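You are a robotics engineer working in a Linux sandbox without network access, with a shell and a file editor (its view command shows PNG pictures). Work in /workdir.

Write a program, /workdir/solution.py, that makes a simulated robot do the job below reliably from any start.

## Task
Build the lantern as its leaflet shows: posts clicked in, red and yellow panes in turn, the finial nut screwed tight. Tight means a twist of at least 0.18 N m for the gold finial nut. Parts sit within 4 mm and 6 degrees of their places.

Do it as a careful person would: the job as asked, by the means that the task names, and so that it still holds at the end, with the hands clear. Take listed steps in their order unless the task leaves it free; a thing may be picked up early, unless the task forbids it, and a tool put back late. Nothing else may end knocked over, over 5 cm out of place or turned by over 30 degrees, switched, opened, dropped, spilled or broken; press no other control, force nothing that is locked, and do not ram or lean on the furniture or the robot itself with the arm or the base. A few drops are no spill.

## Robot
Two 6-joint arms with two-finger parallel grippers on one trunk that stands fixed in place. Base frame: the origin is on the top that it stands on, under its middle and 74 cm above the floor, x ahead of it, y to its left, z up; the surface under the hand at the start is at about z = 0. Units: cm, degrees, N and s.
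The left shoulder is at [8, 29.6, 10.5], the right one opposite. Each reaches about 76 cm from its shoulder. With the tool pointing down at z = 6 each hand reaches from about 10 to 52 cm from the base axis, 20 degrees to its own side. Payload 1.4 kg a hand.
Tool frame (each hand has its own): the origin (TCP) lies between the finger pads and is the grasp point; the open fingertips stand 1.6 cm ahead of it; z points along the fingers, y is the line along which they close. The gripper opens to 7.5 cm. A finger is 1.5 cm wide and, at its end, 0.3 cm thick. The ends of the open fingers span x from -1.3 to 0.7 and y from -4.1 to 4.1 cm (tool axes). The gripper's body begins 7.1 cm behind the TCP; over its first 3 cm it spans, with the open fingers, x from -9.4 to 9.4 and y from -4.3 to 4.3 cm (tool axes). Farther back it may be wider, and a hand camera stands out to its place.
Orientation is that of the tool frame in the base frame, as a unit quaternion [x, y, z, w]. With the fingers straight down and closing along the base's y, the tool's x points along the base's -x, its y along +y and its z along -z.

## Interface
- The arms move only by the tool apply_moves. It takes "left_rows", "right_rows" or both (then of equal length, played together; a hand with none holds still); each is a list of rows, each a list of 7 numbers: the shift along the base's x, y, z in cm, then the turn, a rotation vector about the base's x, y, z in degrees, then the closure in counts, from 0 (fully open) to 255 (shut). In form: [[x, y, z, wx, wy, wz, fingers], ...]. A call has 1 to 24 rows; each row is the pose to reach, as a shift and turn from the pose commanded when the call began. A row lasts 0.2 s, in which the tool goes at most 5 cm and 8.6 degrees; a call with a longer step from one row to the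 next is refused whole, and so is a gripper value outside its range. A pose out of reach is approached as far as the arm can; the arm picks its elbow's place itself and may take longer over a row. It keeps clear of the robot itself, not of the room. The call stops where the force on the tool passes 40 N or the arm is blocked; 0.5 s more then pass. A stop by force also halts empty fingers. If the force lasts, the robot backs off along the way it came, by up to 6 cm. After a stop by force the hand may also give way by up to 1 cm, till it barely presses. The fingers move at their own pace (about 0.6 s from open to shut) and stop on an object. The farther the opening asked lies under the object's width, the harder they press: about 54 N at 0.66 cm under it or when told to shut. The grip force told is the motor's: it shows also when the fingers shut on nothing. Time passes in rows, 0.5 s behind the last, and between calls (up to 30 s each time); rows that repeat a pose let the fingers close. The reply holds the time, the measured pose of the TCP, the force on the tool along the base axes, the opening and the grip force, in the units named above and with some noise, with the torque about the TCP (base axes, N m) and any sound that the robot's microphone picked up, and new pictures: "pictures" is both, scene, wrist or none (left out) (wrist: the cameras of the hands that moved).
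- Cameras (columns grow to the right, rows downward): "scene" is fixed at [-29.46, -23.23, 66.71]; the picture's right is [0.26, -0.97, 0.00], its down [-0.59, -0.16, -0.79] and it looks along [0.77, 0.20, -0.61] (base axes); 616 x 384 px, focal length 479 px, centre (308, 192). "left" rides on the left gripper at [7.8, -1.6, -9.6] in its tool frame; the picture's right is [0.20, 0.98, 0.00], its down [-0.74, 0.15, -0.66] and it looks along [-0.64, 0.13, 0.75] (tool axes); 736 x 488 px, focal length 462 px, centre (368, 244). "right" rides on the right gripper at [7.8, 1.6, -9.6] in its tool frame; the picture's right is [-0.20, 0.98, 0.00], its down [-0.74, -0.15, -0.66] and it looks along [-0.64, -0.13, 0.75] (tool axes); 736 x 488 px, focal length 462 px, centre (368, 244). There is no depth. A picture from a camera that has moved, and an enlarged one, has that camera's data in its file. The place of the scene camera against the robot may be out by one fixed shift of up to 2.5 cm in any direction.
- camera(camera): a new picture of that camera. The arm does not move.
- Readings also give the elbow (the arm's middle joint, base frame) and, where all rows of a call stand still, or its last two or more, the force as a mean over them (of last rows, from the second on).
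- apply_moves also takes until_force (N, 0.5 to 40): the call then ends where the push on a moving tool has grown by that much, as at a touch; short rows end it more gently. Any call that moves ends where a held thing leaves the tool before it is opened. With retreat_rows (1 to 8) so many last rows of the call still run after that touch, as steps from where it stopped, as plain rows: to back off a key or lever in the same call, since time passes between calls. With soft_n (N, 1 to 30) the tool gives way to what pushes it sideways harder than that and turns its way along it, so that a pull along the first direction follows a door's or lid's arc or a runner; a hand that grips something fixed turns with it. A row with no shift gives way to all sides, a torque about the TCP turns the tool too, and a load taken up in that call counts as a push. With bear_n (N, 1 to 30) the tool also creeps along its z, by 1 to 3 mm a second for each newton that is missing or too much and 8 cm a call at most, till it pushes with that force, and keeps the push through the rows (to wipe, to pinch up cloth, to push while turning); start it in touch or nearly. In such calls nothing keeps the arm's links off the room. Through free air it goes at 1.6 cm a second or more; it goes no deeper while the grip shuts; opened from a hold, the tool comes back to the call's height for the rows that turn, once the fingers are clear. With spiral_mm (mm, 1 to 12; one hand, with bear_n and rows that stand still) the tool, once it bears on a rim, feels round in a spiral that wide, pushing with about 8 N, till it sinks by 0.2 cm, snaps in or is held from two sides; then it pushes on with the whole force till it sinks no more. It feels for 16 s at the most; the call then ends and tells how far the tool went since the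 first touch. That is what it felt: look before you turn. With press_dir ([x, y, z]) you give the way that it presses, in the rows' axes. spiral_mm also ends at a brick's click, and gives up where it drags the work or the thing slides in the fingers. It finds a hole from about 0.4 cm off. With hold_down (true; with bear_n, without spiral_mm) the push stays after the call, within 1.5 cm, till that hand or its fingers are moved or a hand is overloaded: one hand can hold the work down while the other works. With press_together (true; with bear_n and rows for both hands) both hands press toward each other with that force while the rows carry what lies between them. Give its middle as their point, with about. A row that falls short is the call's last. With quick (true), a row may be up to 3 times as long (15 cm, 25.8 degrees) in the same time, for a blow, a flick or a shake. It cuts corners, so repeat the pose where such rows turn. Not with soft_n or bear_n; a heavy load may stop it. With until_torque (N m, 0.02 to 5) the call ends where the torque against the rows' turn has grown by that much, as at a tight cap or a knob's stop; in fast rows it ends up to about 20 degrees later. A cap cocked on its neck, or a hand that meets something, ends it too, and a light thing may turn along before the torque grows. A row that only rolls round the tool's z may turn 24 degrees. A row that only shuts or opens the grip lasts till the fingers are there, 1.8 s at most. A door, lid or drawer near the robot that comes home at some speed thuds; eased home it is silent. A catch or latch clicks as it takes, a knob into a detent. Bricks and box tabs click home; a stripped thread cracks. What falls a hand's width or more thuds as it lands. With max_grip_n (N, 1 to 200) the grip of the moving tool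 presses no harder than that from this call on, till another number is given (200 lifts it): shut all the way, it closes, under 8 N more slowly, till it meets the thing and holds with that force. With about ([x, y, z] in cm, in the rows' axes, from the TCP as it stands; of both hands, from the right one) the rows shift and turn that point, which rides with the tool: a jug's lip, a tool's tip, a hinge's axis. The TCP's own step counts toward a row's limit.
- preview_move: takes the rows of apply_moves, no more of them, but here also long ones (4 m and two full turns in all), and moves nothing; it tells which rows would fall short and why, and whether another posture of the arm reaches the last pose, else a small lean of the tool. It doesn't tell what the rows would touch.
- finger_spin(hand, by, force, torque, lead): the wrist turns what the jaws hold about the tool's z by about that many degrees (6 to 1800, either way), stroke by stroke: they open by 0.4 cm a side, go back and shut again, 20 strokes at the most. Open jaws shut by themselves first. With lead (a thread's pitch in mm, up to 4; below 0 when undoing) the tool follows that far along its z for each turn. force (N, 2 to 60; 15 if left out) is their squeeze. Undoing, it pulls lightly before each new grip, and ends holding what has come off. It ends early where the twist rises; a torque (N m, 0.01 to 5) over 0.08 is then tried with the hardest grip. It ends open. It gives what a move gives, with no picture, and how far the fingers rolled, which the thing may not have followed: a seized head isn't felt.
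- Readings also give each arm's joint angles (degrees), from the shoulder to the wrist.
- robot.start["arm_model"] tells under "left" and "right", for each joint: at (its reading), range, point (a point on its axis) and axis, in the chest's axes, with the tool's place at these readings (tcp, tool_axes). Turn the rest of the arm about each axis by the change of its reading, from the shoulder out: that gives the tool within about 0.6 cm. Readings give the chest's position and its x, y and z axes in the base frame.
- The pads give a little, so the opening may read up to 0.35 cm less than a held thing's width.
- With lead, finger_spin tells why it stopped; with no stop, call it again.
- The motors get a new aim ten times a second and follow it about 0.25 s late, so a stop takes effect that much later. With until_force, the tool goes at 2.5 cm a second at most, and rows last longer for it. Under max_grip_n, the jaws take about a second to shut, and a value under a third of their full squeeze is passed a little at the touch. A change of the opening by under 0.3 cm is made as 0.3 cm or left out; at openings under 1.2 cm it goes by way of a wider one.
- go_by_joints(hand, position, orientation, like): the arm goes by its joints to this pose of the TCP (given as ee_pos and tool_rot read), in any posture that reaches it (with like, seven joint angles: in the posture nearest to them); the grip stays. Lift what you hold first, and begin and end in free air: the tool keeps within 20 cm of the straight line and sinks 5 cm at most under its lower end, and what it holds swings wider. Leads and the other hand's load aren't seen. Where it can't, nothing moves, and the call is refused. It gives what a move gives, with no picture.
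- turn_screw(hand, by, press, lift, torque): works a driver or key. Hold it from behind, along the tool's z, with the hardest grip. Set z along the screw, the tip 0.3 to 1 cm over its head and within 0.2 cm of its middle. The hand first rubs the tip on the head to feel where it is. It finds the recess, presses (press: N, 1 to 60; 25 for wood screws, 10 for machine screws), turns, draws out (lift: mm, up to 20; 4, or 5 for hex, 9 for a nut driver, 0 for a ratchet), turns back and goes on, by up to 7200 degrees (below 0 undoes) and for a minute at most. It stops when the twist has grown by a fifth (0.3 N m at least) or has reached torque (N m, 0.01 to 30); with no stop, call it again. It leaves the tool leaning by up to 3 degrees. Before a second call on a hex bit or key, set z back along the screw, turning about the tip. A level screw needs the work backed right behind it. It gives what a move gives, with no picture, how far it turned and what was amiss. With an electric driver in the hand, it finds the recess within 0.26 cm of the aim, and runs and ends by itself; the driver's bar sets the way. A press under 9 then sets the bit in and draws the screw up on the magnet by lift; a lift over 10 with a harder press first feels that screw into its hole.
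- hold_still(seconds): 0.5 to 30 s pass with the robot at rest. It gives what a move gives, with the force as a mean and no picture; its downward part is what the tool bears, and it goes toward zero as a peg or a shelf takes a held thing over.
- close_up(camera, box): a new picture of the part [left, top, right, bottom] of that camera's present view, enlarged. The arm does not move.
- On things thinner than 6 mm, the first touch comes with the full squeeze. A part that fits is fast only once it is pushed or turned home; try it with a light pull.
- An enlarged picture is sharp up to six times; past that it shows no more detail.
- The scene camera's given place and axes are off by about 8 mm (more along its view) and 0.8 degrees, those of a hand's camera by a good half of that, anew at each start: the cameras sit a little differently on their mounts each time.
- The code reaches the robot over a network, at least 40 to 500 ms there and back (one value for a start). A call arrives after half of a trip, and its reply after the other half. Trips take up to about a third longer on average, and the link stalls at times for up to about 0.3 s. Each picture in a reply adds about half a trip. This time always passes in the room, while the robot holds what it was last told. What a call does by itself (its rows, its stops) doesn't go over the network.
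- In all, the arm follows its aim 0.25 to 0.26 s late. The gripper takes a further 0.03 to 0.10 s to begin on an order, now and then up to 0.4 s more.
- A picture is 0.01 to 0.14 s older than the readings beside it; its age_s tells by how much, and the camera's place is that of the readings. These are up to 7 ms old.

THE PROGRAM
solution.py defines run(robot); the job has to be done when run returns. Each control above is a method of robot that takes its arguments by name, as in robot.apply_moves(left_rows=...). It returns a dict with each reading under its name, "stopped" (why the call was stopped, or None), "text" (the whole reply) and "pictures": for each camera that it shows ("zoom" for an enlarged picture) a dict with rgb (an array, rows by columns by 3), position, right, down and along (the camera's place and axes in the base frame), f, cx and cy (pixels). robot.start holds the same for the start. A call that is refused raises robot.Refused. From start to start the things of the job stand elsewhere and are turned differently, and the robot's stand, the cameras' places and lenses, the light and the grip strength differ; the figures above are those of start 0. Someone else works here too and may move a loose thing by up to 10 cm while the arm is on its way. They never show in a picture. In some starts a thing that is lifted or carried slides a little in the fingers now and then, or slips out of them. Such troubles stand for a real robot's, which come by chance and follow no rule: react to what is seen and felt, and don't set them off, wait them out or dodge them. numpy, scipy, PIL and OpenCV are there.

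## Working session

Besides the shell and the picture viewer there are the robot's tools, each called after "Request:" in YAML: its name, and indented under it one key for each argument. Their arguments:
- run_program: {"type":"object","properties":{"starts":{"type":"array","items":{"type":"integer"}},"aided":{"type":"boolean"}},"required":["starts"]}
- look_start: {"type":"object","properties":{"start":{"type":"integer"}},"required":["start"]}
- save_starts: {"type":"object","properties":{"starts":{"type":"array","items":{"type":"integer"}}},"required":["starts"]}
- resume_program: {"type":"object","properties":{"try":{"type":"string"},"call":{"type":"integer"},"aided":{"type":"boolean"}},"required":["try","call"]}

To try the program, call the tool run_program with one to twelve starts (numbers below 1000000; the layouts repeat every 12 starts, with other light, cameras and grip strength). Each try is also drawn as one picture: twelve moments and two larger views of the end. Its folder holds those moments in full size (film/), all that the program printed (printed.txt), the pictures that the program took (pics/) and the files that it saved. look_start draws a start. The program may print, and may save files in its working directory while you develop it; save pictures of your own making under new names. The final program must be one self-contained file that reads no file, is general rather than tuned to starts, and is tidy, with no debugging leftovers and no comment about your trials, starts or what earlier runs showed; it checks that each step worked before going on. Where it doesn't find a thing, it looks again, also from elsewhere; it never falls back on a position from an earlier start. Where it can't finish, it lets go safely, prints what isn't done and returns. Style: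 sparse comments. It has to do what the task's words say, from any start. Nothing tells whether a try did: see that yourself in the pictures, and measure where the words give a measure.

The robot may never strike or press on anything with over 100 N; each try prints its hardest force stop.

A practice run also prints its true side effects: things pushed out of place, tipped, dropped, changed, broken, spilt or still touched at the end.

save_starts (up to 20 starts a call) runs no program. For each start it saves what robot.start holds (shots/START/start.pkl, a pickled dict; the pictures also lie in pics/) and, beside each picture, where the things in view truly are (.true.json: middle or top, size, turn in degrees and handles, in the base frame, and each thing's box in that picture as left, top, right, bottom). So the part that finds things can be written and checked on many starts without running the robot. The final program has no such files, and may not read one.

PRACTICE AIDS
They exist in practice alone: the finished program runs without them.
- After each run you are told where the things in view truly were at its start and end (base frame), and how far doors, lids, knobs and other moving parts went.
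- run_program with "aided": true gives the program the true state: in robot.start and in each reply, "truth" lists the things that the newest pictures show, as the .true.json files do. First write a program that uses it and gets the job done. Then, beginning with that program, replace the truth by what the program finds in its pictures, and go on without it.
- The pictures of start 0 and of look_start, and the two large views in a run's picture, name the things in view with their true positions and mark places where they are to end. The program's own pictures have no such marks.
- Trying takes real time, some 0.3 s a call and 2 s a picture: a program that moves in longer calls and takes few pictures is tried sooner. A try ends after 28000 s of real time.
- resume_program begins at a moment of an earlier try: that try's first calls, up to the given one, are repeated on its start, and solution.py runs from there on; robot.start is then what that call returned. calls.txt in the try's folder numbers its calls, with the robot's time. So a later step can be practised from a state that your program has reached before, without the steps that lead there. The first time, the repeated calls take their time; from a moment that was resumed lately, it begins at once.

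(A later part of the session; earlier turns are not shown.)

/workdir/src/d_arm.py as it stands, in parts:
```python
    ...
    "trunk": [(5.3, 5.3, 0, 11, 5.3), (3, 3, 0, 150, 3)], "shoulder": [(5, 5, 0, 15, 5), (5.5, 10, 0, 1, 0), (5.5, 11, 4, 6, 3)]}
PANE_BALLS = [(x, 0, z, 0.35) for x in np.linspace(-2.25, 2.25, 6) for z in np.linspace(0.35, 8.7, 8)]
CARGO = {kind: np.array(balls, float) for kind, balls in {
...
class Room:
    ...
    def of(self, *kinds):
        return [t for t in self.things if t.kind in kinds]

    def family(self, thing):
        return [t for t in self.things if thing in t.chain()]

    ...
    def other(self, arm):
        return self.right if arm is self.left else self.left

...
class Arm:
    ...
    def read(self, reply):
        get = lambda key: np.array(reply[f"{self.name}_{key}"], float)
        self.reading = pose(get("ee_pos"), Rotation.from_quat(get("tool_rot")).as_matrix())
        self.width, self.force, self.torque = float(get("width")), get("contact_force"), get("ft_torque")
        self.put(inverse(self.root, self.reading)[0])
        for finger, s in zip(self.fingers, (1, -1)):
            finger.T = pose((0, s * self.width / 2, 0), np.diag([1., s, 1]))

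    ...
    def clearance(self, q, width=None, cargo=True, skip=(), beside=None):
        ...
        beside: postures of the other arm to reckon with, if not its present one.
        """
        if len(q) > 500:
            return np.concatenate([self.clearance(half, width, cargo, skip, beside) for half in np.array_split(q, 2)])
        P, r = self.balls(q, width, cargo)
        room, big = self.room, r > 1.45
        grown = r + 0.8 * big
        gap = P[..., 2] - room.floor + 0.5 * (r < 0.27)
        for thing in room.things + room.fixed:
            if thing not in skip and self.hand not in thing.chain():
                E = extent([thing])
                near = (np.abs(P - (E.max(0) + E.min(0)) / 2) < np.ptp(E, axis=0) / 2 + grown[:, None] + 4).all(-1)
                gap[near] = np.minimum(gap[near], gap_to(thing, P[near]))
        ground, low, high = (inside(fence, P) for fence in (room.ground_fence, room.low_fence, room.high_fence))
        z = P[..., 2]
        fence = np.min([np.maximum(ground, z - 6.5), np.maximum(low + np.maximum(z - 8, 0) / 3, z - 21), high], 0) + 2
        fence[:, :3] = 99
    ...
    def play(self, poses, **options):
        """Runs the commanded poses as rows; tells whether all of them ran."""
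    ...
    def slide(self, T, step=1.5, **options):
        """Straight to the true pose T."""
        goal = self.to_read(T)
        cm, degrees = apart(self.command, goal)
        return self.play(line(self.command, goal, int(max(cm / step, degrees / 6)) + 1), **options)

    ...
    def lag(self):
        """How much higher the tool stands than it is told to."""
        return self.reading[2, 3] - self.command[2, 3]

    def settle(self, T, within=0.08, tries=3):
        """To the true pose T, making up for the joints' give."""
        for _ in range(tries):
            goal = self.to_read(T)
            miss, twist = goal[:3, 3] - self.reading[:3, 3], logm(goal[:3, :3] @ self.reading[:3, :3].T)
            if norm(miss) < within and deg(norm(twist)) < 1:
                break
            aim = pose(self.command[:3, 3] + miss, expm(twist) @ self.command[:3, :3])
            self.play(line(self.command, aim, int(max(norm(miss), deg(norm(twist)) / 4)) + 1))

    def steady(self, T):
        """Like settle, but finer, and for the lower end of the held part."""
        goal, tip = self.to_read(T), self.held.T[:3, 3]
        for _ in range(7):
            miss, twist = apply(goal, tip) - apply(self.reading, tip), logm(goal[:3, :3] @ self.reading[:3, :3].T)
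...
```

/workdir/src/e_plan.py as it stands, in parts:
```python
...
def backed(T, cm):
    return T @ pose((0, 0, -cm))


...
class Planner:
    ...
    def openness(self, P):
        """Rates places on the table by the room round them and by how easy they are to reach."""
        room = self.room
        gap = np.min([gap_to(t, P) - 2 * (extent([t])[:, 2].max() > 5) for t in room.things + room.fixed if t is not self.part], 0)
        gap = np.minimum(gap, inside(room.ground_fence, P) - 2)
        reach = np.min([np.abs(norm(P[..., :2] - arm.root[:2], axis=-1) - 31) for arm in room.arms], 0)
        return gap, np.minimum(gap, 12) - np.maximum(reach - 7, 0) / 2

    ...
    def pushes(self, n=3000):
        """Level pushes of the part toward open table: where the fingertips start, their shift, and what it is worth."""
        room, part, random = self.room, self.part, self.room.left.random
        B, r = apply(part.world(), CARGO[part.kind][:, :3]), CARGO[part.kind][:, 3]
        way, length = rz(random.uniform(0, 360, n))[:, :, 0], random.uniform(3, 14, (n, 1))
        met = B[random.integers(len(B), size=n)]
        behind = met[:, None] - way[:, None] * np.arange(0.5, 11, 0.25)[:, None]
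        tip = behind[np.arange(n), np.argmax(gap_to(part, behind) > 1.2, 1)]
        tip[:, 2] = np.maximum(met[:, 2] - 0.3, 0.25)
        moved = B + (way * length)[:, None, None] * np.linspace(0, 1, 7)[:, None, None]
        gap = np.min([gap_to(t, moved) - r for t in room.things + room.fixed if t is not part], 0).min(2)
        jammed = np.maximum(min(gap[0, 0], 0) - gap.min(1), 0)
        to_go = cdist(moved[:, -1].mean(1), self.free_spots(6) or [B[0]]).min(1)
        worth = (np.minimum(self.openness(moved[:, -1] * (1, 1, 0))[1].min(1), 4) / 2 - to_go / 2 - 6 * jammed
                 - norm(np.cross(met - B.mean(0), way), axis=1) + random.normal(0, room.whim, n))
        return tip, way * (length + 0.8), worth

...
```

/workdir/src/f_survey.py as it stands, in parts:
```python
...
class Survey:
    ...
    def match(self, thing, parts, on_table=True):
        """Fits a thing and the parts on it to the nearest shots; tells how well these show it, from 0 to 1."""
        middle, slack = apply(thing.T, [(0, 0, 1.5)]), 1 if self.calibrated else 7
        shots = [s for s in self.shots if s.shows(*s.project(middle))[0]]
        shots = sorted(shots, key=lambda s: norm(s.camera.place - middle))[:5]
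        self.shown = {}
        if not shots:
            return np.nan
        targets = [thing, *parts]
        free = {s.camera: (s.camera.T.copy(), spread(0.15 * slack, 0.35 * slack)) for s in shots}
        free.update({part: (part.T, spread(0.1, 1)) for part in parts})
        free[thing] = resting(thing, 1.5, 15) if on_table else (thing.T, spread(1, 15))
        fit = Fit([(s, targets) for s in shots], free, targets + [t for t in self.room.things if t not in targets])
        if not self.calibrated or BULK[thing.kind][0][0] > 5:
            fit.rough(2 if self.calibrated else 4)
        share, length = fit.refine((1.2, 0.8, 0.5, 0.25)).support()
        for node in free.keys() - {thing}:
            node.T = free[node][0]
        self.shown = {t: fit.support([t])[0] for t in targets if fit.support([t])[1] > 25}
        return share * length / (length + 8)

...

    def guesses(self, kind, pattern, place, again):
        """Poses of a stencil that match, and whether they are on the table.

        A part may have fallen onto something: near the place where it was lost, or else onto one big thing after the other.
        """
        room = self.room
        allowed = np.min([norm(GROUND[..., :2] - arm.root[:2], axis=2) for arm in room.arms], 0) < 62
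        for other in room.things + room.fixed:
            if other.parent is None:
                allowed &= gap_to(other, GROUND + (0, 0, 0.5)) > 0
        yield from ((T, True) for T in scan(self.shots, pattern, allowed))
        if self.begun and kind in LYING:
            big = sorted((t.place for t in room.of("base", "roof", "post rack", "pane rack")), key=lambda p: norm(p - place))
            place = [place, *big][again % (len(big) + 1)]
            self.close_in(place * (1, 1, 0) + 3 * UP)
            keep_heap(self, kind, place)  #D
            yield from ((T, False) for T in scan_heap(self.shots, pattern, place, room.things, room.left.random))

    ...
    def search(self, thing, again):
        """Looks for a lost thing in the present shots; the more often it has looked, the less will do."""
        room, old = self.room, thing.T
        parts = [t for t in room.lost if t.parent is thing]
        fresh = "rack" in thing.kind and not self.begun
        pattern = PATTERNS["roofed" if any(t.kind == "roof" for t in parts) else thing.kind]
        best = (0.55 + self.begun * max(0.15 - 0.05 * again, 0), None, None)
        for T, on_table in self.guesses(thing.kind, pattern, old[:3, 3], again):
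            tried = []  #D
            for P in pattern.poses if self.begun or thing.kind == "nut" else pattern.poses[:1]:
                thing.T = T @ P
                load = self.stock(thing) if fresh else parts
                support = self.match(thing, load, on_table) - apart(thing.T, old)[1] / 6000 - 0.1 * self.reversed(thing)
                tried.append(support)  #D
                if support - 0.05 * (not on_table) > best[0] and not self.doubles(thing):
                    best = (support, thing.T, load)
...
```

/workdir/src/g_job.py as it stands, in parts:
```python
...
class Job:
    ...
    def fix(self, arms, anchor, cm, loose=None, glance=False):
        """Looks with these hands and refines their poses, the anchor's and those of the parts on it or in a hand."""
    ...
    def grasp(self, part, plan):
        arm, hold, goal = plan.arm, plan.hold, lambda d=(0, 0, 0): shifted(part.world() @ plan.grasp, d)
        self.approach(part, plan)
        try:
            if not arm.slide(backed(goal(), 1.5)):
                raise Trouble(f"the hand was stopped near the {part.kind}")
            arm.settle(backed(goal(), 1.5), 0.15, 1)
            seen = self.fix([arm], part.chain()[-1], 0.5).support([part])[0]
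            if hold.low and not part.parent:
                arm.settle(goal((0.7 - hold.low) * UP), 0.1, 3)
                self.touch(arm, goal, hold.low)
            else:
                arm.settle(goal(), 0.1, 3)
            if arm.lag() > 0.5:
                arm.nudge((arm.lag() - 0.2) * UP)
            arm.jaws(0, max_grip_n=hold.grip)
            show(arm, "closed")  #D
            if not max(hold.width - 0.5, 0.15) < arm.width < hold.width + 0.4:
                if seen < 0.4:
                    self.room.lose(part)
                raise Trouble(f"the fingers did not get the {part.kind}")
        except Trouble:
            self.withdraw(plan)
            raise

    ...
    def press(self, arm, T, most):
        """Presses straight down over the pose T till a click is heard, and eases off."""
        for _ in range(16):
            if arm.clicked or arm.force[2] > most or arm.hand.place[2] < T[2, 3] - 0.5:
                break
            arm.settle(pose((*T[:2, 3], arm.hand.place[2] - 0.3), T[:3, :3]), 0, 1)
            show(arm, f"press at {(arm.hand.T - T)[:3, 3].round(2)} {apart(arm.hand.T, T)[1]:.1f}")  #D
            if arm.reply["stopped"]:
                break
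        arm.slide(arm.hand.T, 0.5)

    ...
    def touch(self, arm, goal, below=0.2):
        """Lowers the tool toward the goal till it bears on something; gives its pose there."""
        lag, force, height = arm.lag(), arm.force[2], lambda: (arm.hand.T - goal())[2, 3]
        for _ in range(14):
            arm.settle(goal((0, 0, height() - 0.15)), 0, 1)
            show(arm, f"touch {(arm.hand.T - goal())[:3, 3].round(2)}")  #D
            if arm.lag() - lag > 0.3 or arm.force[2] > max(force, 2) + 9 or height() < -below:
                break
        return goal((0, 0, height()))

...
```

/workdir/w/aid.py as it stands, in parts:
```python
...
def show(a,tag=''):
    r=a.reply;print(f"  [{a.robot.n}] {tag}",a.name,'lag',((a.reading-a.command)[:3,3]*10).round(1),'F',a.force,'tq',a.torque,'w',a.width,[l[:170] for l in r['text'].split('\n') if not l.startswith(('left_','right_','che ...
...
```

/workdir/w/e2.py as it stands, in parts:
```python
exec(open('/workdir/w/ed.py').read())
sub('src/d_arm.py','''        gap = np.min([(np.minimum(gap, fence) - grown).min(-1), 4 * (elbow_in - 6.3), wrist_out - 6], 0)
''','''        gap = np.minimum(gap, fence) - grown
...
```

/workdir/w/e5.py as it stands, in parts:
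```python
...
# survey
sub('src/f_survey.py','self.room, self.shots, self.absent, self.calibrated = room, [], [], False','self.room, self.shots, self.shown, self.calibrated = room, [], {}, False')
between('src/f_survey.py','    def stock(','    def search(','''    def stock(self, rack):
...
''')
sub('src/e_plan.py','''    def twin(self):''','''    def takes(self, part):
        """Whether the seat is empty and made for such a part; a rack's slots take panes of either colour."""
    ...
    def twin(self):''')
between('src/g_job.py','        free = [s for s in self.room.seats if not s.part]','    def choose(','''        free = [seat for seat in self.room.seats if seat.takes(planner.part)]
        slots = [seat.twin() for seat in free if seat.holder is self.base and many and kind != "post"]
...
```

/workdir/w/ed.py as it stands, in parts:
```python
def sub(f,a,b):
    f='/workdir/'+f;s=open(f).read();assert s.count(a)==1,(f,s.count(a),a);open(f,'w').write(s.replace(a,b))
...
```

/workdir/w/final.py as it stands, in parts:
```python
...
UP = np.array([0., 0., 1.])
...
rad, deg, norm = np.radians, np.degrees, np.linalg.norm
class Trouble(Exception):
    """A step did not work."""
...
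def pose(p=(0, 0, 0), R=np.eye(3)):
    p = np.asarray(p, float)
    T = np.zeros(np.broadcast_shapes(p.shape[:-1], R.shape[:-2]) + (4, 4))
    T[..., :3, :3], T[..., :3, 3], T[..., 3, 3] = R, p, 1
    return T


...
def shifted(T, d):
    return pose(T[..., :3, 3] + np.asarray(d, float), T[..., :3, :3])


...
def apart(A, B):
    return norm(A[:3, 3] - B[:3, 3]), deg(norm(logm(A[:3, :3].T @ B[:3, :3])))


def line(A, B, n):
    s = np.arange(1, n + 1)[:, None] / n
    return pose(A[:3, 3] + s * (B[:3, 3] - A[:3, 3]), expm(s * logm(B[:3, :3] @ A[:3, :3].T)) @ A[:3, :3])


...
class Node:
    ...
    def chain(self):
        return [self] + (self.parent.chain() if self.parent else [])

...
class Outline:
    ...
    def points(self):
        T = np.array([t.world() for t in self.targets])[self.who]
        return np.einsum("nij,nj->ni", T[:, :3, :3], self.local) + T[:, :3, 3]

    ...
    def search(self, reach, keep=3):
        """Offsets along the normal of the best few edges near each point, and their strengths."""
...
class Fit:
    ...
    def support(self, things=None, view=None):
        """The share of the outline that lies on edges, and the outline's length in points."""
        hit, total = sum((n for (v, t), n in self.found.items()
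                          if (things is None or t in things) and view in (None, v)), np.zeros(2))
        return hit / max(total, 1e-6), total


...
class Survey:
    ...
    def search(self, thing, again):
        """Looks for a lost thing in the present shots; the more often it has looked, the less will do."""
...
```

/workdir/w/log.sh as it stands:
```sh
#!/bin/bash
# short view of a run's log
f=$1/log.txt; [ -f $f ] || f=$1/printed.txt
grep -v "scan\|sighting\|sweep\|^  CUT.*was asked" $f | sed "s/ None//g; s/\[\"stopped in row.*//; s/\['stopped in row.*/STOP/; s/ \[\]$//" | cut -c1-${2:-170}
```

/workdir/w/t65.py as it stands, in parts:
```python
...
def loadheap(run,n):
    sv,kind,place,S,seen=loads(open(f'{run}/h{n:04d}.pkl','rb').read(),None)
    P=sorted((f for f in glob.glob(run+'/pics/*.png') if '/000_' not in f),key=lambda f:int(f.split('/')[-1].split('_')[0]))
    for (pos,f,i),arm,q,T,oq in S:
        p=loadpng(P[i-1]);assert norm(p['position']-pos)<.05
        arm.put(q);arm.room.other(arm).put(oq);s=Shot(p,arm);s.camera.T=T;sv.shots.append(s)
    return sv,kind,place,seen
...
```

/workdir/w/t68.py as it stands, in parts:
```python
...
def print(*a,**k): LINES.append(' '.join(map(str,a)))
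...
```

```bash
cd /workdir && cp -r src w/src_bak16 && python3 - <<'P'
import sys; sys.path.insert(0,'w')
from ed import *
sub('src/f_survey.py','''    def guesses(self, kind, pattern, place, again):
        """Poses of a stencil that match, and whether they are on the table.

        A part may have fallen onto something: near the place where it was lost, or else onto one big thing after the other.
        """
        room = self.room
''','''    def guesses(self, kind, pattern, old, again):
        """Poses of a stencil that match, and whether they are on the table.

        A big thing may not have moved at all. A part may have fallen onto something: near the place where it was lost,
        or else onto one big thing after the other.
        """
        room, place = self.room, old[:3, 3]
        if self.begun and kind in BIG and place[2] < 0.5:
            yield old, True
''')
sub('src/f_survey.py','''            big = sorted((t.place for t in room.of("base", "roof", "post rack", "pane rack")), key=lambda p: norm(p - place))''',
'''            big = sorted((t.place for t in room.of(*BIG)), key=lambda p: norm(p - place))''')
sub('src/f_survey.py','''        best = (0.55 + self.begun * max(0.15 - 0.05 * again, 0), None, None)
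        for T, on_table in self.guesses(thing.kind, pattern, old[:3, 3], again):''','''        if "rack" in thing.kind and self.begun:
            pattern = pattern._replace(stencil=[points for points in pattern.stencil if points[0] == "white"])
        best = (0.55 + self.begun * max(0.15 - 0.05 * again, 0), None, None)
        for T, on_table in self.guesses(thing.kind, pattern, old, again):''')
sub('src/f_survey.py','BULK[thing.kind][0][0] > 5:','thing.kind in BIG:')
sub('src/d_arm.py','''PANE_BALLS =''','''BIG = ("base", "roof", "post rack", "pane rack")
PANE_BALLS =''')
sub('src/d_arm.py','''    def family(self, thing):''','''    def obstacles(self):
        """All that stands about; a big thing that is lost counts where it was last seen."""
        return self.things + self.fixed + [t for t in self.lost if t.chain()[-1].kind in BIG and t.place.any()]

    def family(self, thing):''')
sub('src/d_arm.py','for thing in room.things + room.fixed:','for thing in room.obstacles():')
sub('src/e_plan.py','> 5) for t in room.things + room.fixed if t is not self.part]','> 5) for t in room.obstacles() if t is not self.part]')
sub('src/e_plan.py','- r for t in room.things + room.fixed if t is not part]','- r for t in room.obstacles() if t is not part]')
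sub('src/d_arm.py','''        """To the true pose T, making up for the joints' give."""''','''        """To the true pose T, making up for the joints' give; tells whether nothing stopped it."""''')
sub('src/d_arm.py','''            self.play(line(self.command, aim, int(max(norm(miss), deg(norm(twist)) / 4)) + 1))

    def steady''','''            self.play(line(self.command, aim, int(max(norm(miss), deg(norm(twist)) / 4)) + 1))
            if self.reply["stopped"]:
                return False
        return True

    def steady''')
sub('src/d_arm.py','''            self.play(line(self.command, aim, int(max(norm(miss), deg(norm(twist)) / 4)) + 1))

    def jaws''','''            if not self.play(line(self.command, aim, int(max(norm(miss), deg(norm(twist)) / 4)) + 1)):
                break

    def jaws''')
sub('src/g_job.py','''            if not arm.slide(backed(goal(), 1.5)):
                raise Trouble(f"the hand was stopped near the {part.kind}")
            arm.settle(backed(goal(), 1.5), 0.15, 1)
            seen = self.fix([arm], part.chain()[-1], 0.5).support([part])[0]
            if hold.low and not part.parent:
                arm.settle(goal((0.7 - hold.low) * UP), 0.1, 3)
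                self.touch(arm, goal, hold.low)
            else:
                arm.settle(goal(), 0.1, 3)
''','''            if not (arm.slide(backed(goal(), 1.5)) and arm.settle(backed(goal(), 1.5), 0.15, 1)):
                raise Trouble(f"the hand was stopped near the {part.kind}")
            seen = self.fix([arm], part.chain()[-1], 0.5).support([part])[0]
            feels = bool(hold.low) and not part.parent
            if not arm.settle(goal(feels * (0.7 - hold.low) * UP), 0.1, 3):
                raise Trouble(f"the hand was stopped at the {part.kind}")
            if feels:
                self.touch(arm, goal, hold.low)
''')
sub('src/g_job.py','''            arm.settle(pose((*T[:2, 3], arm.hand.place[2] - 0.3), T[:3, :3]), 0, 1)
            show(arm, f"press at {(arm.hand.T - T)[:3, 3].round(2)} {apart(arm.hand.T, T)[1]:.1f}")  #D
            if arm.reply["stopped"]:
                break
''','''            ran = arm.settle(pose((*T[:2, 3], arm.hand.place[2] - 0.3), T[:3, :3]), 0, 1)
            show(arm, f"press at {(arm.hand.T - T)[:3, 3].round(2)} {apart(arm.hand.T, T)[1]:.1f}")  #D
            if not ran:
                break
''')
sub('src/g_job.py','''            arm.settle(goal((0, 0, height() - 0.15)), 0, 1)
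            show(arm, f"touch {(arm.hand.T - goal())[:3, 3].round(2)}")  #D
            if arm.lag() - lag > 0.3 or''','''            ran = arm.settle(goal((0, 0, height() - 0.15)), 0, 1)
            show(arm, f"touch {(arm.hand.T - goal())[:3, 3].round(2)}")  #D
            if not ran or arm.lag() - lag > 0.3 or''')
P
sed -n 140,330p <(w/log.sh runs/044_start324 150) | grep -v "^  miss\|watch\|fix \|glance\|lower\|touch\|press"| head -70; grep -n "scan post rack" runs/044_start324/log.txt | head -20; cat w/aid.py | head -120
```

```text
  confirm red [ 0.92 77.43] 0.2 1.5
CHECKPOINT 345 t=475
RED DETOUR [54.4 11.6  0.5] 5.2 left lean 55.0 55.0
  [356] closed left lag [2.9 0.4 1.7] F [0.5 0.7 1.8] tq [ 0.01  0.08 -0.01] w 0.32
  CUT left 359 q [-28.  17.  99.  13.  26. -19.] tcp [52.98 11.52 12.74] cam [41.12  9.53 11.29] elbow [14.6, 25.42, 35.71] F [-0.3  0.   0. ] ["left 
Setback: the red slipped out of the fingers
  review base 0.88 [0.2 0.1] [0.9 0.9 0.9 0.7 0.9 1. ]
  review pane rack 0.91 [0.1 0.2] [1.  1.  0.9 0.6]
  review post rack 0.96 [0.3 0.3] [1.]
  review roof 0.9 [0.1 0.2] [0.9]
  review nut 0.87 [0.3 0.5] [1.]
  seat red [55.03 -3.48  0.44] 0.0
  seat red [54.37 11.51  0.46] 0.02173225479992588
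  seat red [63.29  4.39  0.45] 0.0
  seat red [ 42.15 -11.05   1.06] 0.12025876472516904
  print [18.53 25.  ] [20.19 25.  ]
  print [20.4 25. ] [18.6 25. ]
  print [14.42 25.  ] [0. 0.]
  print [0. 0.] [10.19 25.  ]
  print [ 0. 25.] [21.44 25.  ]
  print [19.52 25.  ] [ 0. 25.]
  print [ 0. 25.] [20.75 25.  ]
  print [20.58 25.  ] [ 0. 25.]
  print [ 0. 25.] [18.41 25.  ]
  print [17.31 25.  ] [ 0. 25.]
  print [118.6 157. ] [ 42.32 125.  ]
  print [ 34.05 125.  ] [119.52 162.  ]
  heap red [61.69 13.22  4.4 ] [0.82 0.71]
FOUND red [62.3 12.9  4.3] tilt 90 head -1
CHECKPOINT 398 t=598
SHOVE red left [61.75 14.24  7.45] [-12.06  -7.91   0.  ]
  [409] shoved [-11.8  -8.1  -0.1] left lag [ 0.6 -0.7 -1.2] F [ 4.5 -3.  -0.2] tq [-0.03 -0.03 -0.09] w 0.0
  review base 0.89 [0.1 0.1] [0.9 1.  0.9 0.9 0.9 1.  0.8 0.7 1.  0.9]
  review pane rack 0.86 [0.1 0.2] [0.9 1.  0.9 0.1]
  review post rack 0.93 [0.3 0.1] [1.]
  review roof 0.9 [0.1 0.2] [0.9]
  review nut 0.81 [0.2 0. ] [0.9]
  seat red [54.99 -3.4   0.42] 0.0
  seat red [54.37 11.58  0.45] 0.16252772819526393
  seat red [63.27  4.44  0.43] 0.0
  seat red [62.96 11.94  0.45] 0.0953575231671891
  seat red [ 42.06 -11.04   1.04] 0.03251423526551933
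  print [25. 25.] [23.35 25.  ]
  print [22.93 25.  ] [24.96 25.  ]
  print [ 7.11 50.  ] [23.93 25.  ]
  print [25. 25.] [ 5.23 48.  ]
  print [23.26 25.  ] [23.34 25.  ]
  print [24.91 25.  ] [24.25 25.  ]
  print [22.98 50.  ] [25.08 50.  ]
  print [11.29 48.  ] [20.46 50.  ]
  print [24.51 25.  ] [12.15 25.  ]
  print [19.09 25.  ] [12.73 25.  ]
  print [ 78.65 150.  ] [ 34.71 125.  ]
  print [ 26.5 125. ] [ 85.82 150.  ]
  heap red [59.   11.95  4.38] [0.43 0.34]
  print [141.51 150.  ] [ 20.86 125.  ]
  print [ 15.41 125.  ] [135.45 150.  ]
  heap red [60.6  13.22  4.43] [0.72 0.61]
  print [ 98.74 150.  ] [ 17.18 126.  ]
  print [ 21.14 125.  ] [ 98.38 150.  ]
  heap red [58.86 11.46  5.06] [0.34 0.24]
  print [134.25 150.  ] [ 26.87 125.  ]
  print [ 25.55 125.  ] [125.62 150.  ]
  heap red [59.5  11.72  4.86] [0.62 0.54]
  print [ 26.79 150.  ] [  0. 152.]
  print [  0. 151.] [ 25.67 150.  ]
  heap red [58.76 10.85  4.24] [0.35 0.28]
NOTFOUND red [50.4  4.8  4.3] tilt 90 head -1
  seat yellow [54.99 -3.4   0.42] 0.019812002459308517
  seat yellow [54.37 11.58  0.45] 0.028544149971892932
15:  scan post rack [14.5 -5.5  0. ] [0.91]
374:  scan post rack [28.5 32.   0. ] [0.06 0.05]
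375:  scan post rack [28.5 -8.   0. ] [0.14 0.14]
376:  scan post rack [24. 32.  0.] [0.09 0.07]
377:  scan post rack [36. 33.  0.] [0.52 0.52]
378:  scan post rack [24.5 -7.   0. ] [0.02 0.01]
416:  scan post rack [ 27.5 -12.5   0. ] [0.18 0.18]
417:  scan post rack [28. -8.  0.] [0.14 0.14]
418:  scan post rack [48.5 -7.5  0. ] [0.01 0.  ]
419:  scan post rack [ 25.5 -10.    0. ] [0.16 0.16]
420:  scan post rack [ 22.5 -10.5   0. ] [0.08 0.08]
458:  scan post rack [ 28.  -10.5   0. ] [0.05 0.05]
459:  scan post rack [ 22. -10.   0.] [0.13 0.12]
460:  scan post rack [45.  -6.5  0. ] [0.07 0.06]
461:  scan post rack [51. 30.  0.] [0.18 0.17]
462:  scan post rack [28.  -7.5  0. ] [0.11 0.11]
488:  scan post rack [28. -9.  0.] [0.22 0.22]
489:  scan post rack [ 28.5 -12.5   0. ] [0.33 0.33]
490:  scan post rack [ 25.5 -11.    0. ] [0.05 0.04]
491:  scan post rack [22.  -9.5  0. ] [0.11 0.11]

# ---- development aids (never in the final file)
import pickle,time,traceback
from PIL import Image
LOG=[]
class Tap:
    def __init__(s,r): TAP[:]=[s];s.r=r;s.start=r.start;s.Refused=r.Refused;s.truth=r.start.get('truth');s.last=r.start;s.tag='';s.n=0;s.pics=0;s.hard=None
    def __getattr__(s,k):
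        f=getattr(s.r,k)
        def g(**kw):
            o=f(**kw);s.n+=1
            if 'time' in o: s.last=o
            h=[l for l in o.get('text','').split('\n') if 'hardest press' in l]
            if h and h!=s.hard:
                s.hard=h;print('  PRESS',s.n,k,h,{a:o.get(a) for a in ('left_joint angles','right_joint angles','left_elbow','right_elbow','left_ee_pos','right_ee_pos')},[l[:250] for l in o['text'].split('\n') if not l.startswith(('left_','right_','chest','time','stops so')) and 'allow a turn' not in l],[f.name for f in traceback.extract_stack()[-6:-1]])
            if o.get('pictures'):
                s.truth=o.get('truth');s.pics+=1;_note(s.truth)
                if 0: LOG.append(dict(tag=s.tag,n=s.n,pictures={c:dict(p) for c,p in o['pictures'].items()},cam=kw.get('camera'),truth=o.get('truth'),last={a:b for a,b in s.last.items() if a not in('pictures','truth')}))
            return o
        return g
def dump(robot): pickle.dump([dict(robot.start)]+LOG,open('log.pkl','wb'))
KINDS={'lantern base':'base','lantern roof':'roof','lantern post':'post','red lantern pane':'red','yellow lantern pane':'yellow','ring light':'ring','gold finial nut':'nut'}
def true_pose(t):
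    k=KINDS[t['name']];c=np.array(t['centre'],float)
    if k=='nut' or t['tilt']>30: 
        R=rz(t["yaw"])@ry(t["tilt"]);return pose(c-R[:,2]*t['size'][2]/2,R)
    return pose([c[0],c[1],t['foot_top_z'][0]],rz(t['yaw']))
def truth_nodes(things): return [Node(KINDS[t['name']],true_pose(t)) for t in things or [] if t['name'] in KINDS]
def show(a,tag=''):
    r=a.reply;print(f"  [{a.robot.n}] {tag}",a.name,'lag',((a.reading-a.command)[:3,3]*10).round(1),'F',a.force,'tq',a.torque,'w',a.width,[l[:170] for l in r['text'].split('\n') if not l.startswith(('left_','right_','chest','time','stops so')) and 'allow a turn' not in l])
def keep(job,fit):
    V=[v for v,_ in fit.looks];N=list(set(n for t in list(fit.things)+[v.camera for v in V]+list(fit.free)+[t for _,T in fit.looks for t in T] for n in t.chain()));I={n:i for i,n in enumerate(N)};I[None]=None
    pickle.dump(dict(nodes=[(n.kind,n.T,I[n.parent]) for n in N],looks=[(v.key,I[v.camera],[I[t] for t in T]) for v,T in fit.looks],free={I[n]:x for n,x in fit.free.items()},things=[I[t] for t in fit.things],truth=TAP[0].truth),open(f'k{TAP[0].n:04d}.pkl','wb'))
import builtins
def print0(*a,**k):
    if TAP and not getattr(TAP[0],'offline',0):
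        with open('dbg.txt','a') as f: builtins.print(*a,file=f)
    else: builtins.print(*a,**k)
_vi=View.__init__
def _view_init(s,p,c):
    _vi(s,p,c);s.key=(np.round(p['position'],2).tolist(),float(p['f']),TAP[0].pics if TAP else 0)
View.__init__=_view_init;TAP=[]
def draw(fit,view):
    im=(255*(np.clip(view.rgb,0,255)/255)**.8).astype(np.uint8)
    for o,goal,value,reach,noise in getattr(fit,'jobs',[]):
        if o.view is not view: continue
        uv=view.project(o.points())[0];miss=goal-(uv*o.normal).sum(1)[:,None]
        hit=((np.abs(miss)<2.5*noise[:,None])&(value>.25)).any(1)
        for u,h in zip(uv,hit): cv2.circle(im,tuple(np.round(u*8).astype(int)),7,(0,255,0) if h else (0,0,255),-1,cv2.LINE_AA,3)
    return im
def report(job,fit,tag):
    n=TAP[0].n;s=[]
    for k,(view,tg) in enumerate(fit.looks):
        s.append('/'.join('%.2f:%d'%fit.support([t],view) for t in tg if t.parent is None or t.parent.kind=='palm')+' all %.2f:%d'%fit.support(None,view))
        Image.fromarray(draw(fit,view)).save(f'f{n:04d}_{k}_{tag.replace(" ","_")}.jpg',quality=88)
    mv=' '.join(f"{nd.kind}({apart(T0,nd.T)[0]*10:.1f},{apart(T0,nd.T)[1]:.1f})" for nd,(T0,_) in fit.free.items() if nd.parent is None or nd.parent.kind=='palm')
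    print(f'  [{n}] {tag}:',' | '.join(s),mv)
def true_of(job,node):
    if node is None: return None
    L=[t for t in TAP[0].truth or [] if KINDS.get(t['name'])==node.kind]
    if not L: return None
    c=apply(node.world(),[0,0,L[0]['size'][2]/2]);t=min(L,key=lambda t:norm(c-t['centre']));return (np.round(c-t['centre'],1).tolist(),t['centre'],t['yaw'],t['tilt'])
def rough_racks(room):
    for kinds,rack in ((('post',),'post rack'),(('red','yellow'),'pane rack')):
        P=room.of(*kinds);R=P[0].T[:3,:3];X=np.array([p.place for p in P])@R
        c=(X.min(0)+X.max(0))/2;c[2]=0;room.things.append(Node(rack,pose(R@c,R)))
def truth_setup(job,truth):
    room=job.room;room.things=truth_nodes(truth);rough_racks(room);room.widen(room.things);room.floor=0
    for p in room.of('post'): p.attach(room.of('post rack')[0])
    for p in room.of('red','yellow'): p.attach(room.of('pane rack')[0])
    job.survey.begun=True;job.base=room.of('base')[0];room.seats=[s for r in room.of('post rack','pane rack') for s in rack_seats(r)]
    for s in room.seats: s.part=min(room.of('post','red','yellow'),key=lambda p:norm(p.place-s.node.place));s.part.rest=s.part.T.copy()
    job.steps=lantern_seats(job.base,room.arms);room.seats+=job.steps
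import io,zlib,base64
class Saver(pickle.Pickler):
    def persistent_id(s,o):
        if isinstance(o,type) and globals().get(o.__name__) is o and o.__module__==Trouble.__module__: return ('c',o.__name__)
        if isinstance(o,Tap): return ('r',0)
        if isinstance(o,Hold): return ('h',[(k,v.index(o)) for k,v in HOLDS.items() if o in v][0])
        if isinstance(o,list):
            for k,v in SHAPE.items():
                if o is v: return ('s',k)
def dumps(o):
    b=io.BytesIO();Saver(b).dump(o);return b.getvalue()
def loads(b,robot=None):
    class L(pickle.Unpickler):
        def persistent_load(s,p): return {'c':lambda k:globals()[k],'r':lambda k:robot,'s':lambda k:SHAPE.get(k),'h':lambda k:HOLDS[k[0]][k[1]]}[p[0]](p[1])
    return L(io.BytesIO(b)).load()
def checkpoint(job):
    shots,job.survey.shots=job.survey.shots,[];r=TAP[0]
    for a in job.room.arms: a.reply=None
    open(f's{r.n:04d}.pkl','wb').write(dumps(job));job.survey.shots=shots;print(f'CHECKPOINT {r.n} t={r.last["time"]:.0f}')
    STOP[0]-=1
    if STOP[0]<0: raise Done()
STOP=[999]
def on_cut(a):
    print('  CUT',a.name,a.robot.n,'q',deg(a.q).round(),'tcp',a.hand.place,'cam',a.camera.place,'elbow',a.reply[a.name+'_elbow'],'F',a.force,[l[:200] for l in a.reply['text'].split('\n') if not l.startswith(('left_','right_','chest','time','stops so'))])
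def keep_survey(sv):
    if not TAP: return
    shots,sv.shots=sv.shots,[]
    for a in sv.room.arms: a.reply=None
    open(f'v{TAP[0].n:04d}.pkl','wb').write(dumps((sv,[(s.key,s.arm,s.q,s.camera.T,s.other_q) for s in shots])));sv.shots=shots
_si=Shot.__init__
def _shot_init(s,p,arm): _si(s,p,arm);s.other_q=arm.room.other(arm).q
Shot.__init__=_shot_init
def tell_plan(job,seat):
    p=job.plan;print(seat.kind.upper(),'' if p.seat is seat else 'DETOUR',p.seat.node.place.round(1),round(p.score,1),p.arm.name,'lean',angle(p.pick[:3,2],-UP).round(),angle(p.place[:3,2],-UP).round())
np.set_printoptions(suppress=True,precision=2,linewidth=200,legacy='1.25')
def keep_heap(sv,kind,place):
    if not TAP or 'offline' in vars(TAP[0]): return
    shots,sv.shots=sv.shots,[]
    for a in sv.room.arms: a.reply=None
    open(f'h{TAP[0].n:04d}.pkl','wb').write(dumps((sv,kind,place,[(s.key,s.arm,s.q,s.camera.T,s.other_q) for s in shots],dict(SEEN))));sv.shots=shots
SEEN={}
def found_of(sv,thing):
    if not sv.begun: return
    ok=thing in sv.room.things;print('FOUND' if ok else 'SEATED' if thing not in sv.room.lost else 'NOTFOUND',thing.kind,apply(thing.T,[0,0,4.5*(thing.kind in('post','red','yellow'))]).round(1),'tilt',round(angle(thing.axis,UP)),'head',round(heading(thing.axis)),SEEN.get(thing.kind))
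def _note(t):
    for x in t or []:
        if x['name'] in KINDS and KINDS[x['name']]!='base' and x['tilt']>4: SEEN[KINDS[x['name']]]=(x['centre'],x['yaw'],x['tilt'])
```

```bash
cd /workdir && grep -n "CHECKPOINT\|review post\|sweep" runs/044_start324/log.txt | sed -n 14,40p; sed -n 1,30p w/t65.py; ls runs/044_start324 | grep "^h"
```

```text
192:CHECKPOINT 398 t=598
199:  sweep 965 [0.16 0.4  1.  ]
202:  review post rack 0.93 [0.3 0.1] [1.]
279:  sweep 920 [0.17 0.53 1.  ]
318:CHECKPOINT 483 t=811
324:  sweep 908 [0.2  0.49 1.  ]
327:  review post rack 0.96 [0.2 0.3] [1.]
359:CHECKPOINT 525 t=917
368:  sweep 909 [0.2  0.51 1.  ]
371:  review post rack 0.61 [0.2 0. ] [0.6]
415:  sweep 914 [0.16 0.65 1.17]
457:  sweep 927 [0.22 0.57 1.  ]
487:  sweep 926 [0.1  0.33 0.98]
494:  sweep 948 [0.12 0.32 1.  ]
501:CHECKPOINT 674 t=1286
509:  sweep 912 [0.2 0.5 1. ]
528:  sweep 894 [0.17 0.38 0.56]
535:  sweep 954 [0.12 0.4  1.  ]
542:  sweep 935 [0.15 0.34 0.92]
549:  sweep 964 [0.11 0.4  1.  ]
556:CHECKPOINT 792 t=1574
564:  sweep 914 [0.2  0.46 1.03]
588:  sweep 882 [0.13 0.43 1.  ]
595:  sweep 891 [0.12 0.4  1.  ]
602:  sweep 888 [0.1 0.4 1. ]
609:  sweep 945 [0.13 0.33 0.57]
616:CHECKPOINT 923 t=1899
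# loads a saved heap search
exec(open('w/lib.py').read())
def loadheap(run,n):
    sv,kind,place,S,seen=loads(open(f'{run}/h{n:04d}.pkl','rb').read(),None)
    P=sorted((f for f in glob.glob(run+'/pics/*.png') if '/000_' not in f),key=lambda f:int(f.split('/')[-1].split('_')[0]))
    for (pos,f,i),arm,q,T,oq in S:
        p=loadpng(P[i-1]);assert norm(p['position']-pos)<.05
        arm.put(q);arm.room.other(arm).put(oq);s=Shot(p,arm);s.camera.T=T;sv.shots.append(s)
    return sv,kind,place,seen
def crops(sv,place,things=(),h=70,n=6,z=3):
    ims=[]
    for s in sorted(sv.shots,key=lambda s:norm(s.camera.place-place)):
        uv,C=s.project([place])
        if s.shows(uv,C)[0] and len(ims)<n:
            im=cv2.resize(s.rgb.astype(np.uint8),None,fx=z,fy=z,interpolation=cv2.INTER_CUBIC)
            if things:
                for u in Outline(s,list(things),sv.room.things+[t for t in things if t not in sv.room.things]).uv: cv2.circle(im,tuple((u*z+1).round().astype(int)),1,(0,255,0),-1)
            H=h*z;im=np.pad(im,((H,H),(H,H),(0,0)));u=(uv[0]*z).astype(int)+H;ims.append(im[u[1]-H:u[1]+H,u[0]-H:u[0]+H])
    while len(ims)%3: ims.append(0*ims[0])
    Image.fromarray(np.vstack([np.hstack(ims[k:k+3]) for k in range(0,len(ims),3)])).save('/tmp/m.png')
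if __name__=='__main__':
    sv,kind,place,seen=loadheap('runs/036_start7',111);print(kind,place,seen,len(sv.shots))
    crops(sv,np.array([32,-12.6,4.5]))
h0398.pkl
h0441.pkl
h0451.pkl
h0483.pkl
h0525.pkl
h0571.pkl
h0600.pkl
h0632.pkl
h0837.pkl
h1481.pkl
```

```bash
cd /workdir && cat > w/t74.py <<'P'
import sys,io,contextlib
__name__='x'
exec(open('w/t65.py').read())
for f in sys.argv[1:]:
    run,n=f.rsplit('/h',1);n=int(n[:4])
    try: sv,kind,place,seen=loadheap(run,n)
    except Exception as e: print(f,'ERR',e);continue
    room=sv.room;sv.shots=sv.shots[:8]
    for kind in ('post rack','pane rack'):
        if not room.of(kind): continue
        t=room.of(kind)[0];T0=t.T.copy();fam=room.family(t)
        room.things=[x for x in room.things if x not in fam];room.lost+=fam
        t.T=shifted(T0,(6,5,0))
        b=io.StringIO()
        with contextlib.redirect_stdout(b): ok=sv.search(t,0)
        print(f[5:],kind,len(fam)-1,ok,np.round(apart(T0,t.T),1),[l.split('] ')[-1][:5] for l in b.getvalue().split('\n') if 'scan' in l],flush=True)
        if not ok: t.T=T0;room.things+=fam;room.lost=[x for x in room.lost if x not in fam]
P
python3 w/t74.py runs/044_start324/h0{398,483,571,600}.pkl $(ls runs/04[0-4]_*/h*.pkl | grep -v start324 | awk -F/ '!s[$2]++' | head -14)
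```

```text
044_start324/h0398.pkl post rack 0 True [0.  0.1] ['[0.08', '[0.96']
044_start324/h0398.pkl pane rack 3 True [0.1 0.1] ['[0.1 ', '[0.91']
044_start324/h0483.pkl post rack 0 True [0.2 0.5] ['[0.11', '[0.72', '[0.08', '[0.46', '[0.38', '[0.38']
044_start324/h0483.pkl pane rack 2 True [0.2 0.2] ['[0.12', '[0.91']
044_start324/h0571.pkl pane rack 3 True [0.1 0.1] ['[0.12', '[0.92']
044_start324/h0600.pkl pane rack 3 True [0.1 0.2] ['[0.13', '[0.28', '[0.34', '[0.89']
043_start311/h0104.pkl post rack 6 True [0. 0.] ['[0.04', '[0.89']
043_start311/h0104.pkl pane rack 6 True [0. 0.] ['[0.15', '[0.12', '[0.09', '[0.11', '[0.93']
```

```bash
cd /workdir && python3 w/t74.py $(ls runs/03[5-9]_*/h*.pkl runs/04[01]_*/h*.pkl 2>/dev/null | awk -F/ '!s[$2]++' | head -24) 2>&1 | cut -c1-150; w/log.sh runs/044_start326 190 | grep -n -B14 -A9 "Setback" | grep -v "review" | head -150
```

```text
036_start0/h0154.pkl post rack 4 True [0. 0.] ['[0.08', '[0.8 ']
036_start0/h0154.pkl pane rack 6 True [0. 0.] ['[0.05', '[0.1 ', '[0.14', '[0.93']
036_start21/h0156.pkl post rack 4 True [0.  0.1] ['[0.34', '[0.93']
036_start21/h0156.pkl pane rack 6 True [0. 0.] ['[0.08', '[0.96']
036_start25/h0157.pkl post rack 4 True [0.  0.1] ['[0.12', '[0.84']
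036_start25/h0157.pkl pane rack 6 True [0.  0.1] ['[0.09', '[0.95']
036_start26/h0305.pkl post rack 3 True [0.  0.1] ['[nan ', '[0.93']
036_start26/h0305.pkl pane rack 6 True [0.1 0.2] ['[0.05', '[ 0.0', '[0.94']
036_start31/h0195.pkl post rack 4 True [0.  0.1] ['[ 0.0', '[0.92']
036_start31/h0195.pkl pane rack 6 True [0.  0.1] ['[0.11', '[0.92']
036_start4/h0345.pkl post rack 2 True [0.1 0.2] ['[0.1 ', '[0.94']
036_start4/h0345.pkl pane rack 6 True [0.  0.1] ['[0.08', '[0.94']
036_start7/h0111.pkl post rack 6 True [0.  0.1] ['[0.27', '[0.92']
036_start7/h0111.pkl pane rack 6 True [0.  0.1] ['[0.16', '[0.98']
036_start9/h0187.pkl post rack 4 True [0. 0.] ['[0.34', '[0.82']
036_start9/h0187.pkl pane rack 6 True [0. 0.] ['[0.11', '[0.94']
038_start12/h0088.pkl post rack 6 True [0. 0.] ['[0.07', '[0.93']
038_start12/h0088.pkl pane rack 6 True [0.1 0.1] ['[0.06', '[0.09', '[0.98']
038_start4/h0117.pkl post rack 6 True [0. 0.] ['[0.28', '[0.88']
038_start4/h0117.pkl pane rack 6 True [0. 0.] ['[0.05', '[0.94']
038_start7/h0085.pkl post rack 6 True [0.  0.1] ['[0.23', '[0.75']
038_start7/h0085.pkl pane rack 6 True [0.  0.1] ['[0.13', '[0.95']
038_start9/h0084.pkl post rack 6 True [0.  0.1] ['[0.29', '[0.92']
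038_start9/h0084.pkl pane rack 6 False [7.8 0. ] ['[0.39', '[0.22', '[0.22', '[0.19', '[0.18', '[0.12']
039_start0/h0083.pkl post rack 6 True [0.  0.1] ['[0.07', '[0.88']
039_start0/h0083.pkl pane rack 6 True [0. 0.] ['[0.06', '[0.08', '[0.92']
039_start21/h0087.pkl post rack 6 True [0. 0.] ['[0.28', '[0.91']
039_start21/h0087.pkl pane rack 6 True [0. 0.] ['[0.09', '[0.08', '[0.96']
039_start25/h0085.pkl post rack 6 True [0. 0.] ['[0.04', '[0.92']
039_start25/h0085.pkl pane rack 6 False [7.8 0. ] ['[0.05', '[0.29', '[0.23', '[0.06', '[0.28', '[0.13']
039_start26/h0086.pkl post rack 6 True [0. 0.] ['[0.27', '[0.85']
039_start26/h0086.pkl pane rack 6 False [7.8 0. ] ['[0.05', '[0.24', '[0.29', '[0.21', '[0.19', '[nan ']
039_start31/h0087.pkl post rack 6 True [0.  0.1] ['[0.1 ', '[0.77']
039_start31/h0087.pkl pane rack 6 True [0.  0.1] ['[0.09', '[0.94']
039_start4/h0084.pkl post rack 6 True [0. 0.] ['[0.27', '[0.92']
039_start4/h0084.pkl pane rack 6 True [0.  0.1] ['[0.1 ', '[0.15', '[0.94']
039_start7/h0087.pkl post rack 6 True [0.1 0.1] ['[0.08', '[0.82']
039_start7/h0087.pkl pane rack 6 True [0. 0.] ['[0.1 ', '[0.94']
039_start9/h0120.pkl post rack 6 True [0.  0.1] ['[0.41', '[0.8 ']
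039_start9/h0120.pkl pane rack 6 True [0. 0.] ['[0.08', '[0.96']
223-  miss [0.06 3.56]
224-  [551] fix pane rack: 1.00:22/0.97:129 all 0.97:152 | 1.00:191/0.94:69 all 0.98:260 palm(0.3,0.1) palm(0.1,0.0) yellow(0.1,0.1) pane rack(0.1,0.0)
225-  miss [0.13 0.26]
226-  [559] lower 0.7 at [0.32 0.02 1.41] right lag [ 1.3 -0.1  7.2] F [-1.5 -1.8  4.6] tq [-0.06  0.17  0.04] w 5.07
227-  [564] fix pane rack: 1.00:23/0.99:130 all 0.99:153 | 1.00:191/0.97:71 all 0.99:263 palm(0.4,0.1) palm(0.2,0.1) yellow(4.7,3.3) pane rack(0.1,0.0)
228-  miss [0.09 3.74]
229-  [568] fix pane rack: 1.00:9/0.99:130 all 0.99:139 | 1.00:190/0.93:69 all 0.98:260 palm(0.8,0.1) palm(0.4,0.1) yellow(0.2,0.2) pane rack(0.4,0.1)
230-  miss [0.08 0.48]
231-  [576] lower 0.7 at [0.2  0.01 1.27] right lag [1.6 0.2 6. ] F [-1.9  0.6  4.6] tq [-0.06  0.14  0.01] w 5.07
232-  [581] fix pane rack: 1.00:11/0.99:131 all 0.99:143 | 1.00:192/0.97:71 all 0.99:264 palm(0.6,0.0) palm(0.3,0.0) yellow(5.2,3.6) pane rack(0.2,0.0)
233-  miss [0.09 3.84]
234-  [585] fix pane rack: 0.00:0/0.99:131 all 0.99:131 | 0.99:190/0.93:70 all 0.97:261 palm(0.2,0.0) palm(0.1,0.0) yellow(0.2,0.2) pane rack(0.1,0.0)
235-  miss [0.11 0.3 ]
236-  [588] lower 0.7 at [ 0.09 -0.07  1.3 ] right lag [-0.2 -0.6  3.9] F [ 0.3 -0.2  2.1] tq [-0.03  0.02  0.03] w 5.07
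237:Setback: the red does not go in
243-CHECKPOINT 616 t=1053
244-  [620] lower -0.1 at [ 0.07  0.03 -0.11] right lag [-0.4 -2.1  3.8] F [-0.5 -0.1  3.4] tq [-0.15  0.1   0.  ] w 5.07
245-CHECKPOINT 622 t=1068
246-YELLOW DETOUR [26. 14.  0.] -0.4 left lean 10.0 10.0
--
312-  CUT right 759 q [ 57. -12. 111.  59.   2.  -3.] tcp [20.17 -8.45 14.15] cam [ 13.82 -15.74  19.84] elbow [4.2, -32.91, 36.31] F [ 0.3 -0.8  2. ] ["right joints allow a turn about the tool'
313-  [759] seek at [-0.17  0.17  0.14] right lag [0. 0. 0.] F [ 0.3 -0.8  2. ] tq [ 0.07 -0.12 -0.05] w 3.47 ['the right tool went since the first touch: [-0.13, 0.3, -3.58]', 'stopped in row 2
314-  [763] fix base: 0.00:0 all 0.88:194 | 0.71:92 all 0.84:383 palm(0.7,0.3) palm(1.3,0.4) base(0.2,0.1)
315-  confirm roof [  0.89 401.55] 0.17 0.3
316-CHECKPOINT 763 t=1354
317-NUT DETOUR [28. 10.  0.] -9.1 left lean 11.0 6.0
318-  [769] fix nut: 0.94:125 all 0.94:125 palm(6.0,0.2) nut(2.0,1.5)
319-  [772] fix nut: 0.98:126 all 0.98:126 palm(0.8,0.0) nut(0.2,0.4)
320-  [776] closed left lag [ 0.2 -0.4 -0.3] F [-0.7  0.6  0.5] tq [ 0.02 -0.01  0.01] w 2.54
321-  [780] lower -0.1 at [-0.06 -0.11 -0.11] left lag [-1.7  0.8  3.6] F [-1.8  1.6  8.4] tq [ 0.01 -0.02 -0.07] w 2.54
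322-CHECKPOINT 782 t=1420
323-NUT DETOUR [36.  6.  0.] 6.0 right lean 35.0 39.0
324-  [787] glance nut: 0.93:168 all 0.93:168 palm(5.9,0.7) nut(4.5,18.1)
325-  [789] fix nut: 0.94:196 all 0.94:196 palm(7.1,0.9) nut(3.8,18.0)
326:Setback: the nut lies otherwise than planned
331-CHECKPOINT 811 t=1497
332-NUT DETOUR [ 40. -14.   0.] 3.9 right lean 11.0 4.0
333-  [814] glance nut: 0.94:64 all 0.94:64 palm(4.0,0.6) nut(3.7,1.6)
334-  [816] fix nut: 0.98:121 all 0.98:121 palm(5.7,0.6) nut(3.0,1.4)
335-  [819] fix nut: 0.92:121 all 0.92:121 palm(0.2,0.1) nut(0.2,0.3)
--
385-  [915] turn 21 0 left lag [0. 0. 0.] F [-1.   2.8 -1. ] tq [-0.03 -0.08  0.04] w 0.0 STOP
386-  [916] tighten 22 0.10 left lag [10.3 -6.5  4.7] F [ 4.  -2.   6.5] tq [0.06 0.16 0.01] w 0.0
387-  [917] tighten 20 0.10 left lag [10.7 -7.4  3.9] F [ 4.1 -4.8  5.4] tq [0.13 0.03 0.02] w 0.0
388-  [918] tighten 18 0.10 left lag [10.2 -7.9  3.9] F [ 5.2 -5.1  6.3] tq [ 0.08  0.09 -0.02] w 0.0
389-  [919] tighten 16 0.10 left lag [10.1 -8.1  3.8] F [ 5.3 -5.2  5.6] tq [0.1  0.08 0.03] w 0.0
390-  [920] tighten 14 0.10 left lag [ 9.9 -8.6  3.7] F [ 5.  -7.4  6.1] tq [ 0.12  0.06 -0.02] w 0.0
391-  [921] tighten 12 0.10 left lag [ 9.8 -8.9  3.2] F [ 4.5 -5.8  4.6] tq [0.13 0.   0.06] w 0.0
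392-  [922] tighten 10 0.10 left lag [ 9.1 -9.2  3.8] F [ 4.5 -8.3  6.7] tq [0.12 0.01 0.05] w 0.0
393-  [923] tighten 8 0.10 left lag [ 8.7 -9.7  3.6] F [ 2.9 -1.1  1. ] tq [0.05 0.02 0.06] w 0.0
394-  [924] tighten 6 0.10 left lag [ 8.1 -9.8  3.8] F [ 1.7  0.8 -1.8] tq [-0.01 -0.07  0.05] w 0.0
395-  [925] tighten 4 0.10 left lag [  7.7 -10.2   3.6] F [ 1.6  2.5 -1.4] tq [-0.04 -0.05  0.04] w 0.0
396-  [926] tighten 2 0.10 left lag [  7.4 -10.7   3.4] F [ 0.9 -0.4  0.6] tq [ 0.02 -0.03  0.08] w 0.0
397-  [927] tighten -0 0.10 left lag [  6.8 -11.2   3.5] F [ 4.6 -6.5  4.5] tq [0.06 0.03 0.04] w 0.0
398-  [932] turn 115 44 left lag [-4.9 -0.   1.6] F [-3.9  0.9  2.9] tq [-0.21 -0.57  0.12] w 2.5
399:Setback: the nut is not between the fingers
403-CHECKPOINT 963 t=1789
404-  [966] fix base: 0.00:0 all 0.85:181 palm(4.8,0.5) base(0.4,0.0)
405-  [968] fix base: 0.00:0 all 0.83:205 palm(0.8,0.1) base(0.4,0.0)
406-  [970] closed right lag [-0.6 -0.2 -0.3] F [-1.3  1.8  6.2] tq [-0.31 -0.14 -0.02] w 2.65
407-  strokes -65 65 [20.07 -7.5  14.11]
408-  [976] turn 129 0 right lag [ 0.2 -0.1  2.4] F [-0.5 -1.1  7.2] tq [-0.54  0.09  0.08] w 2.54
```

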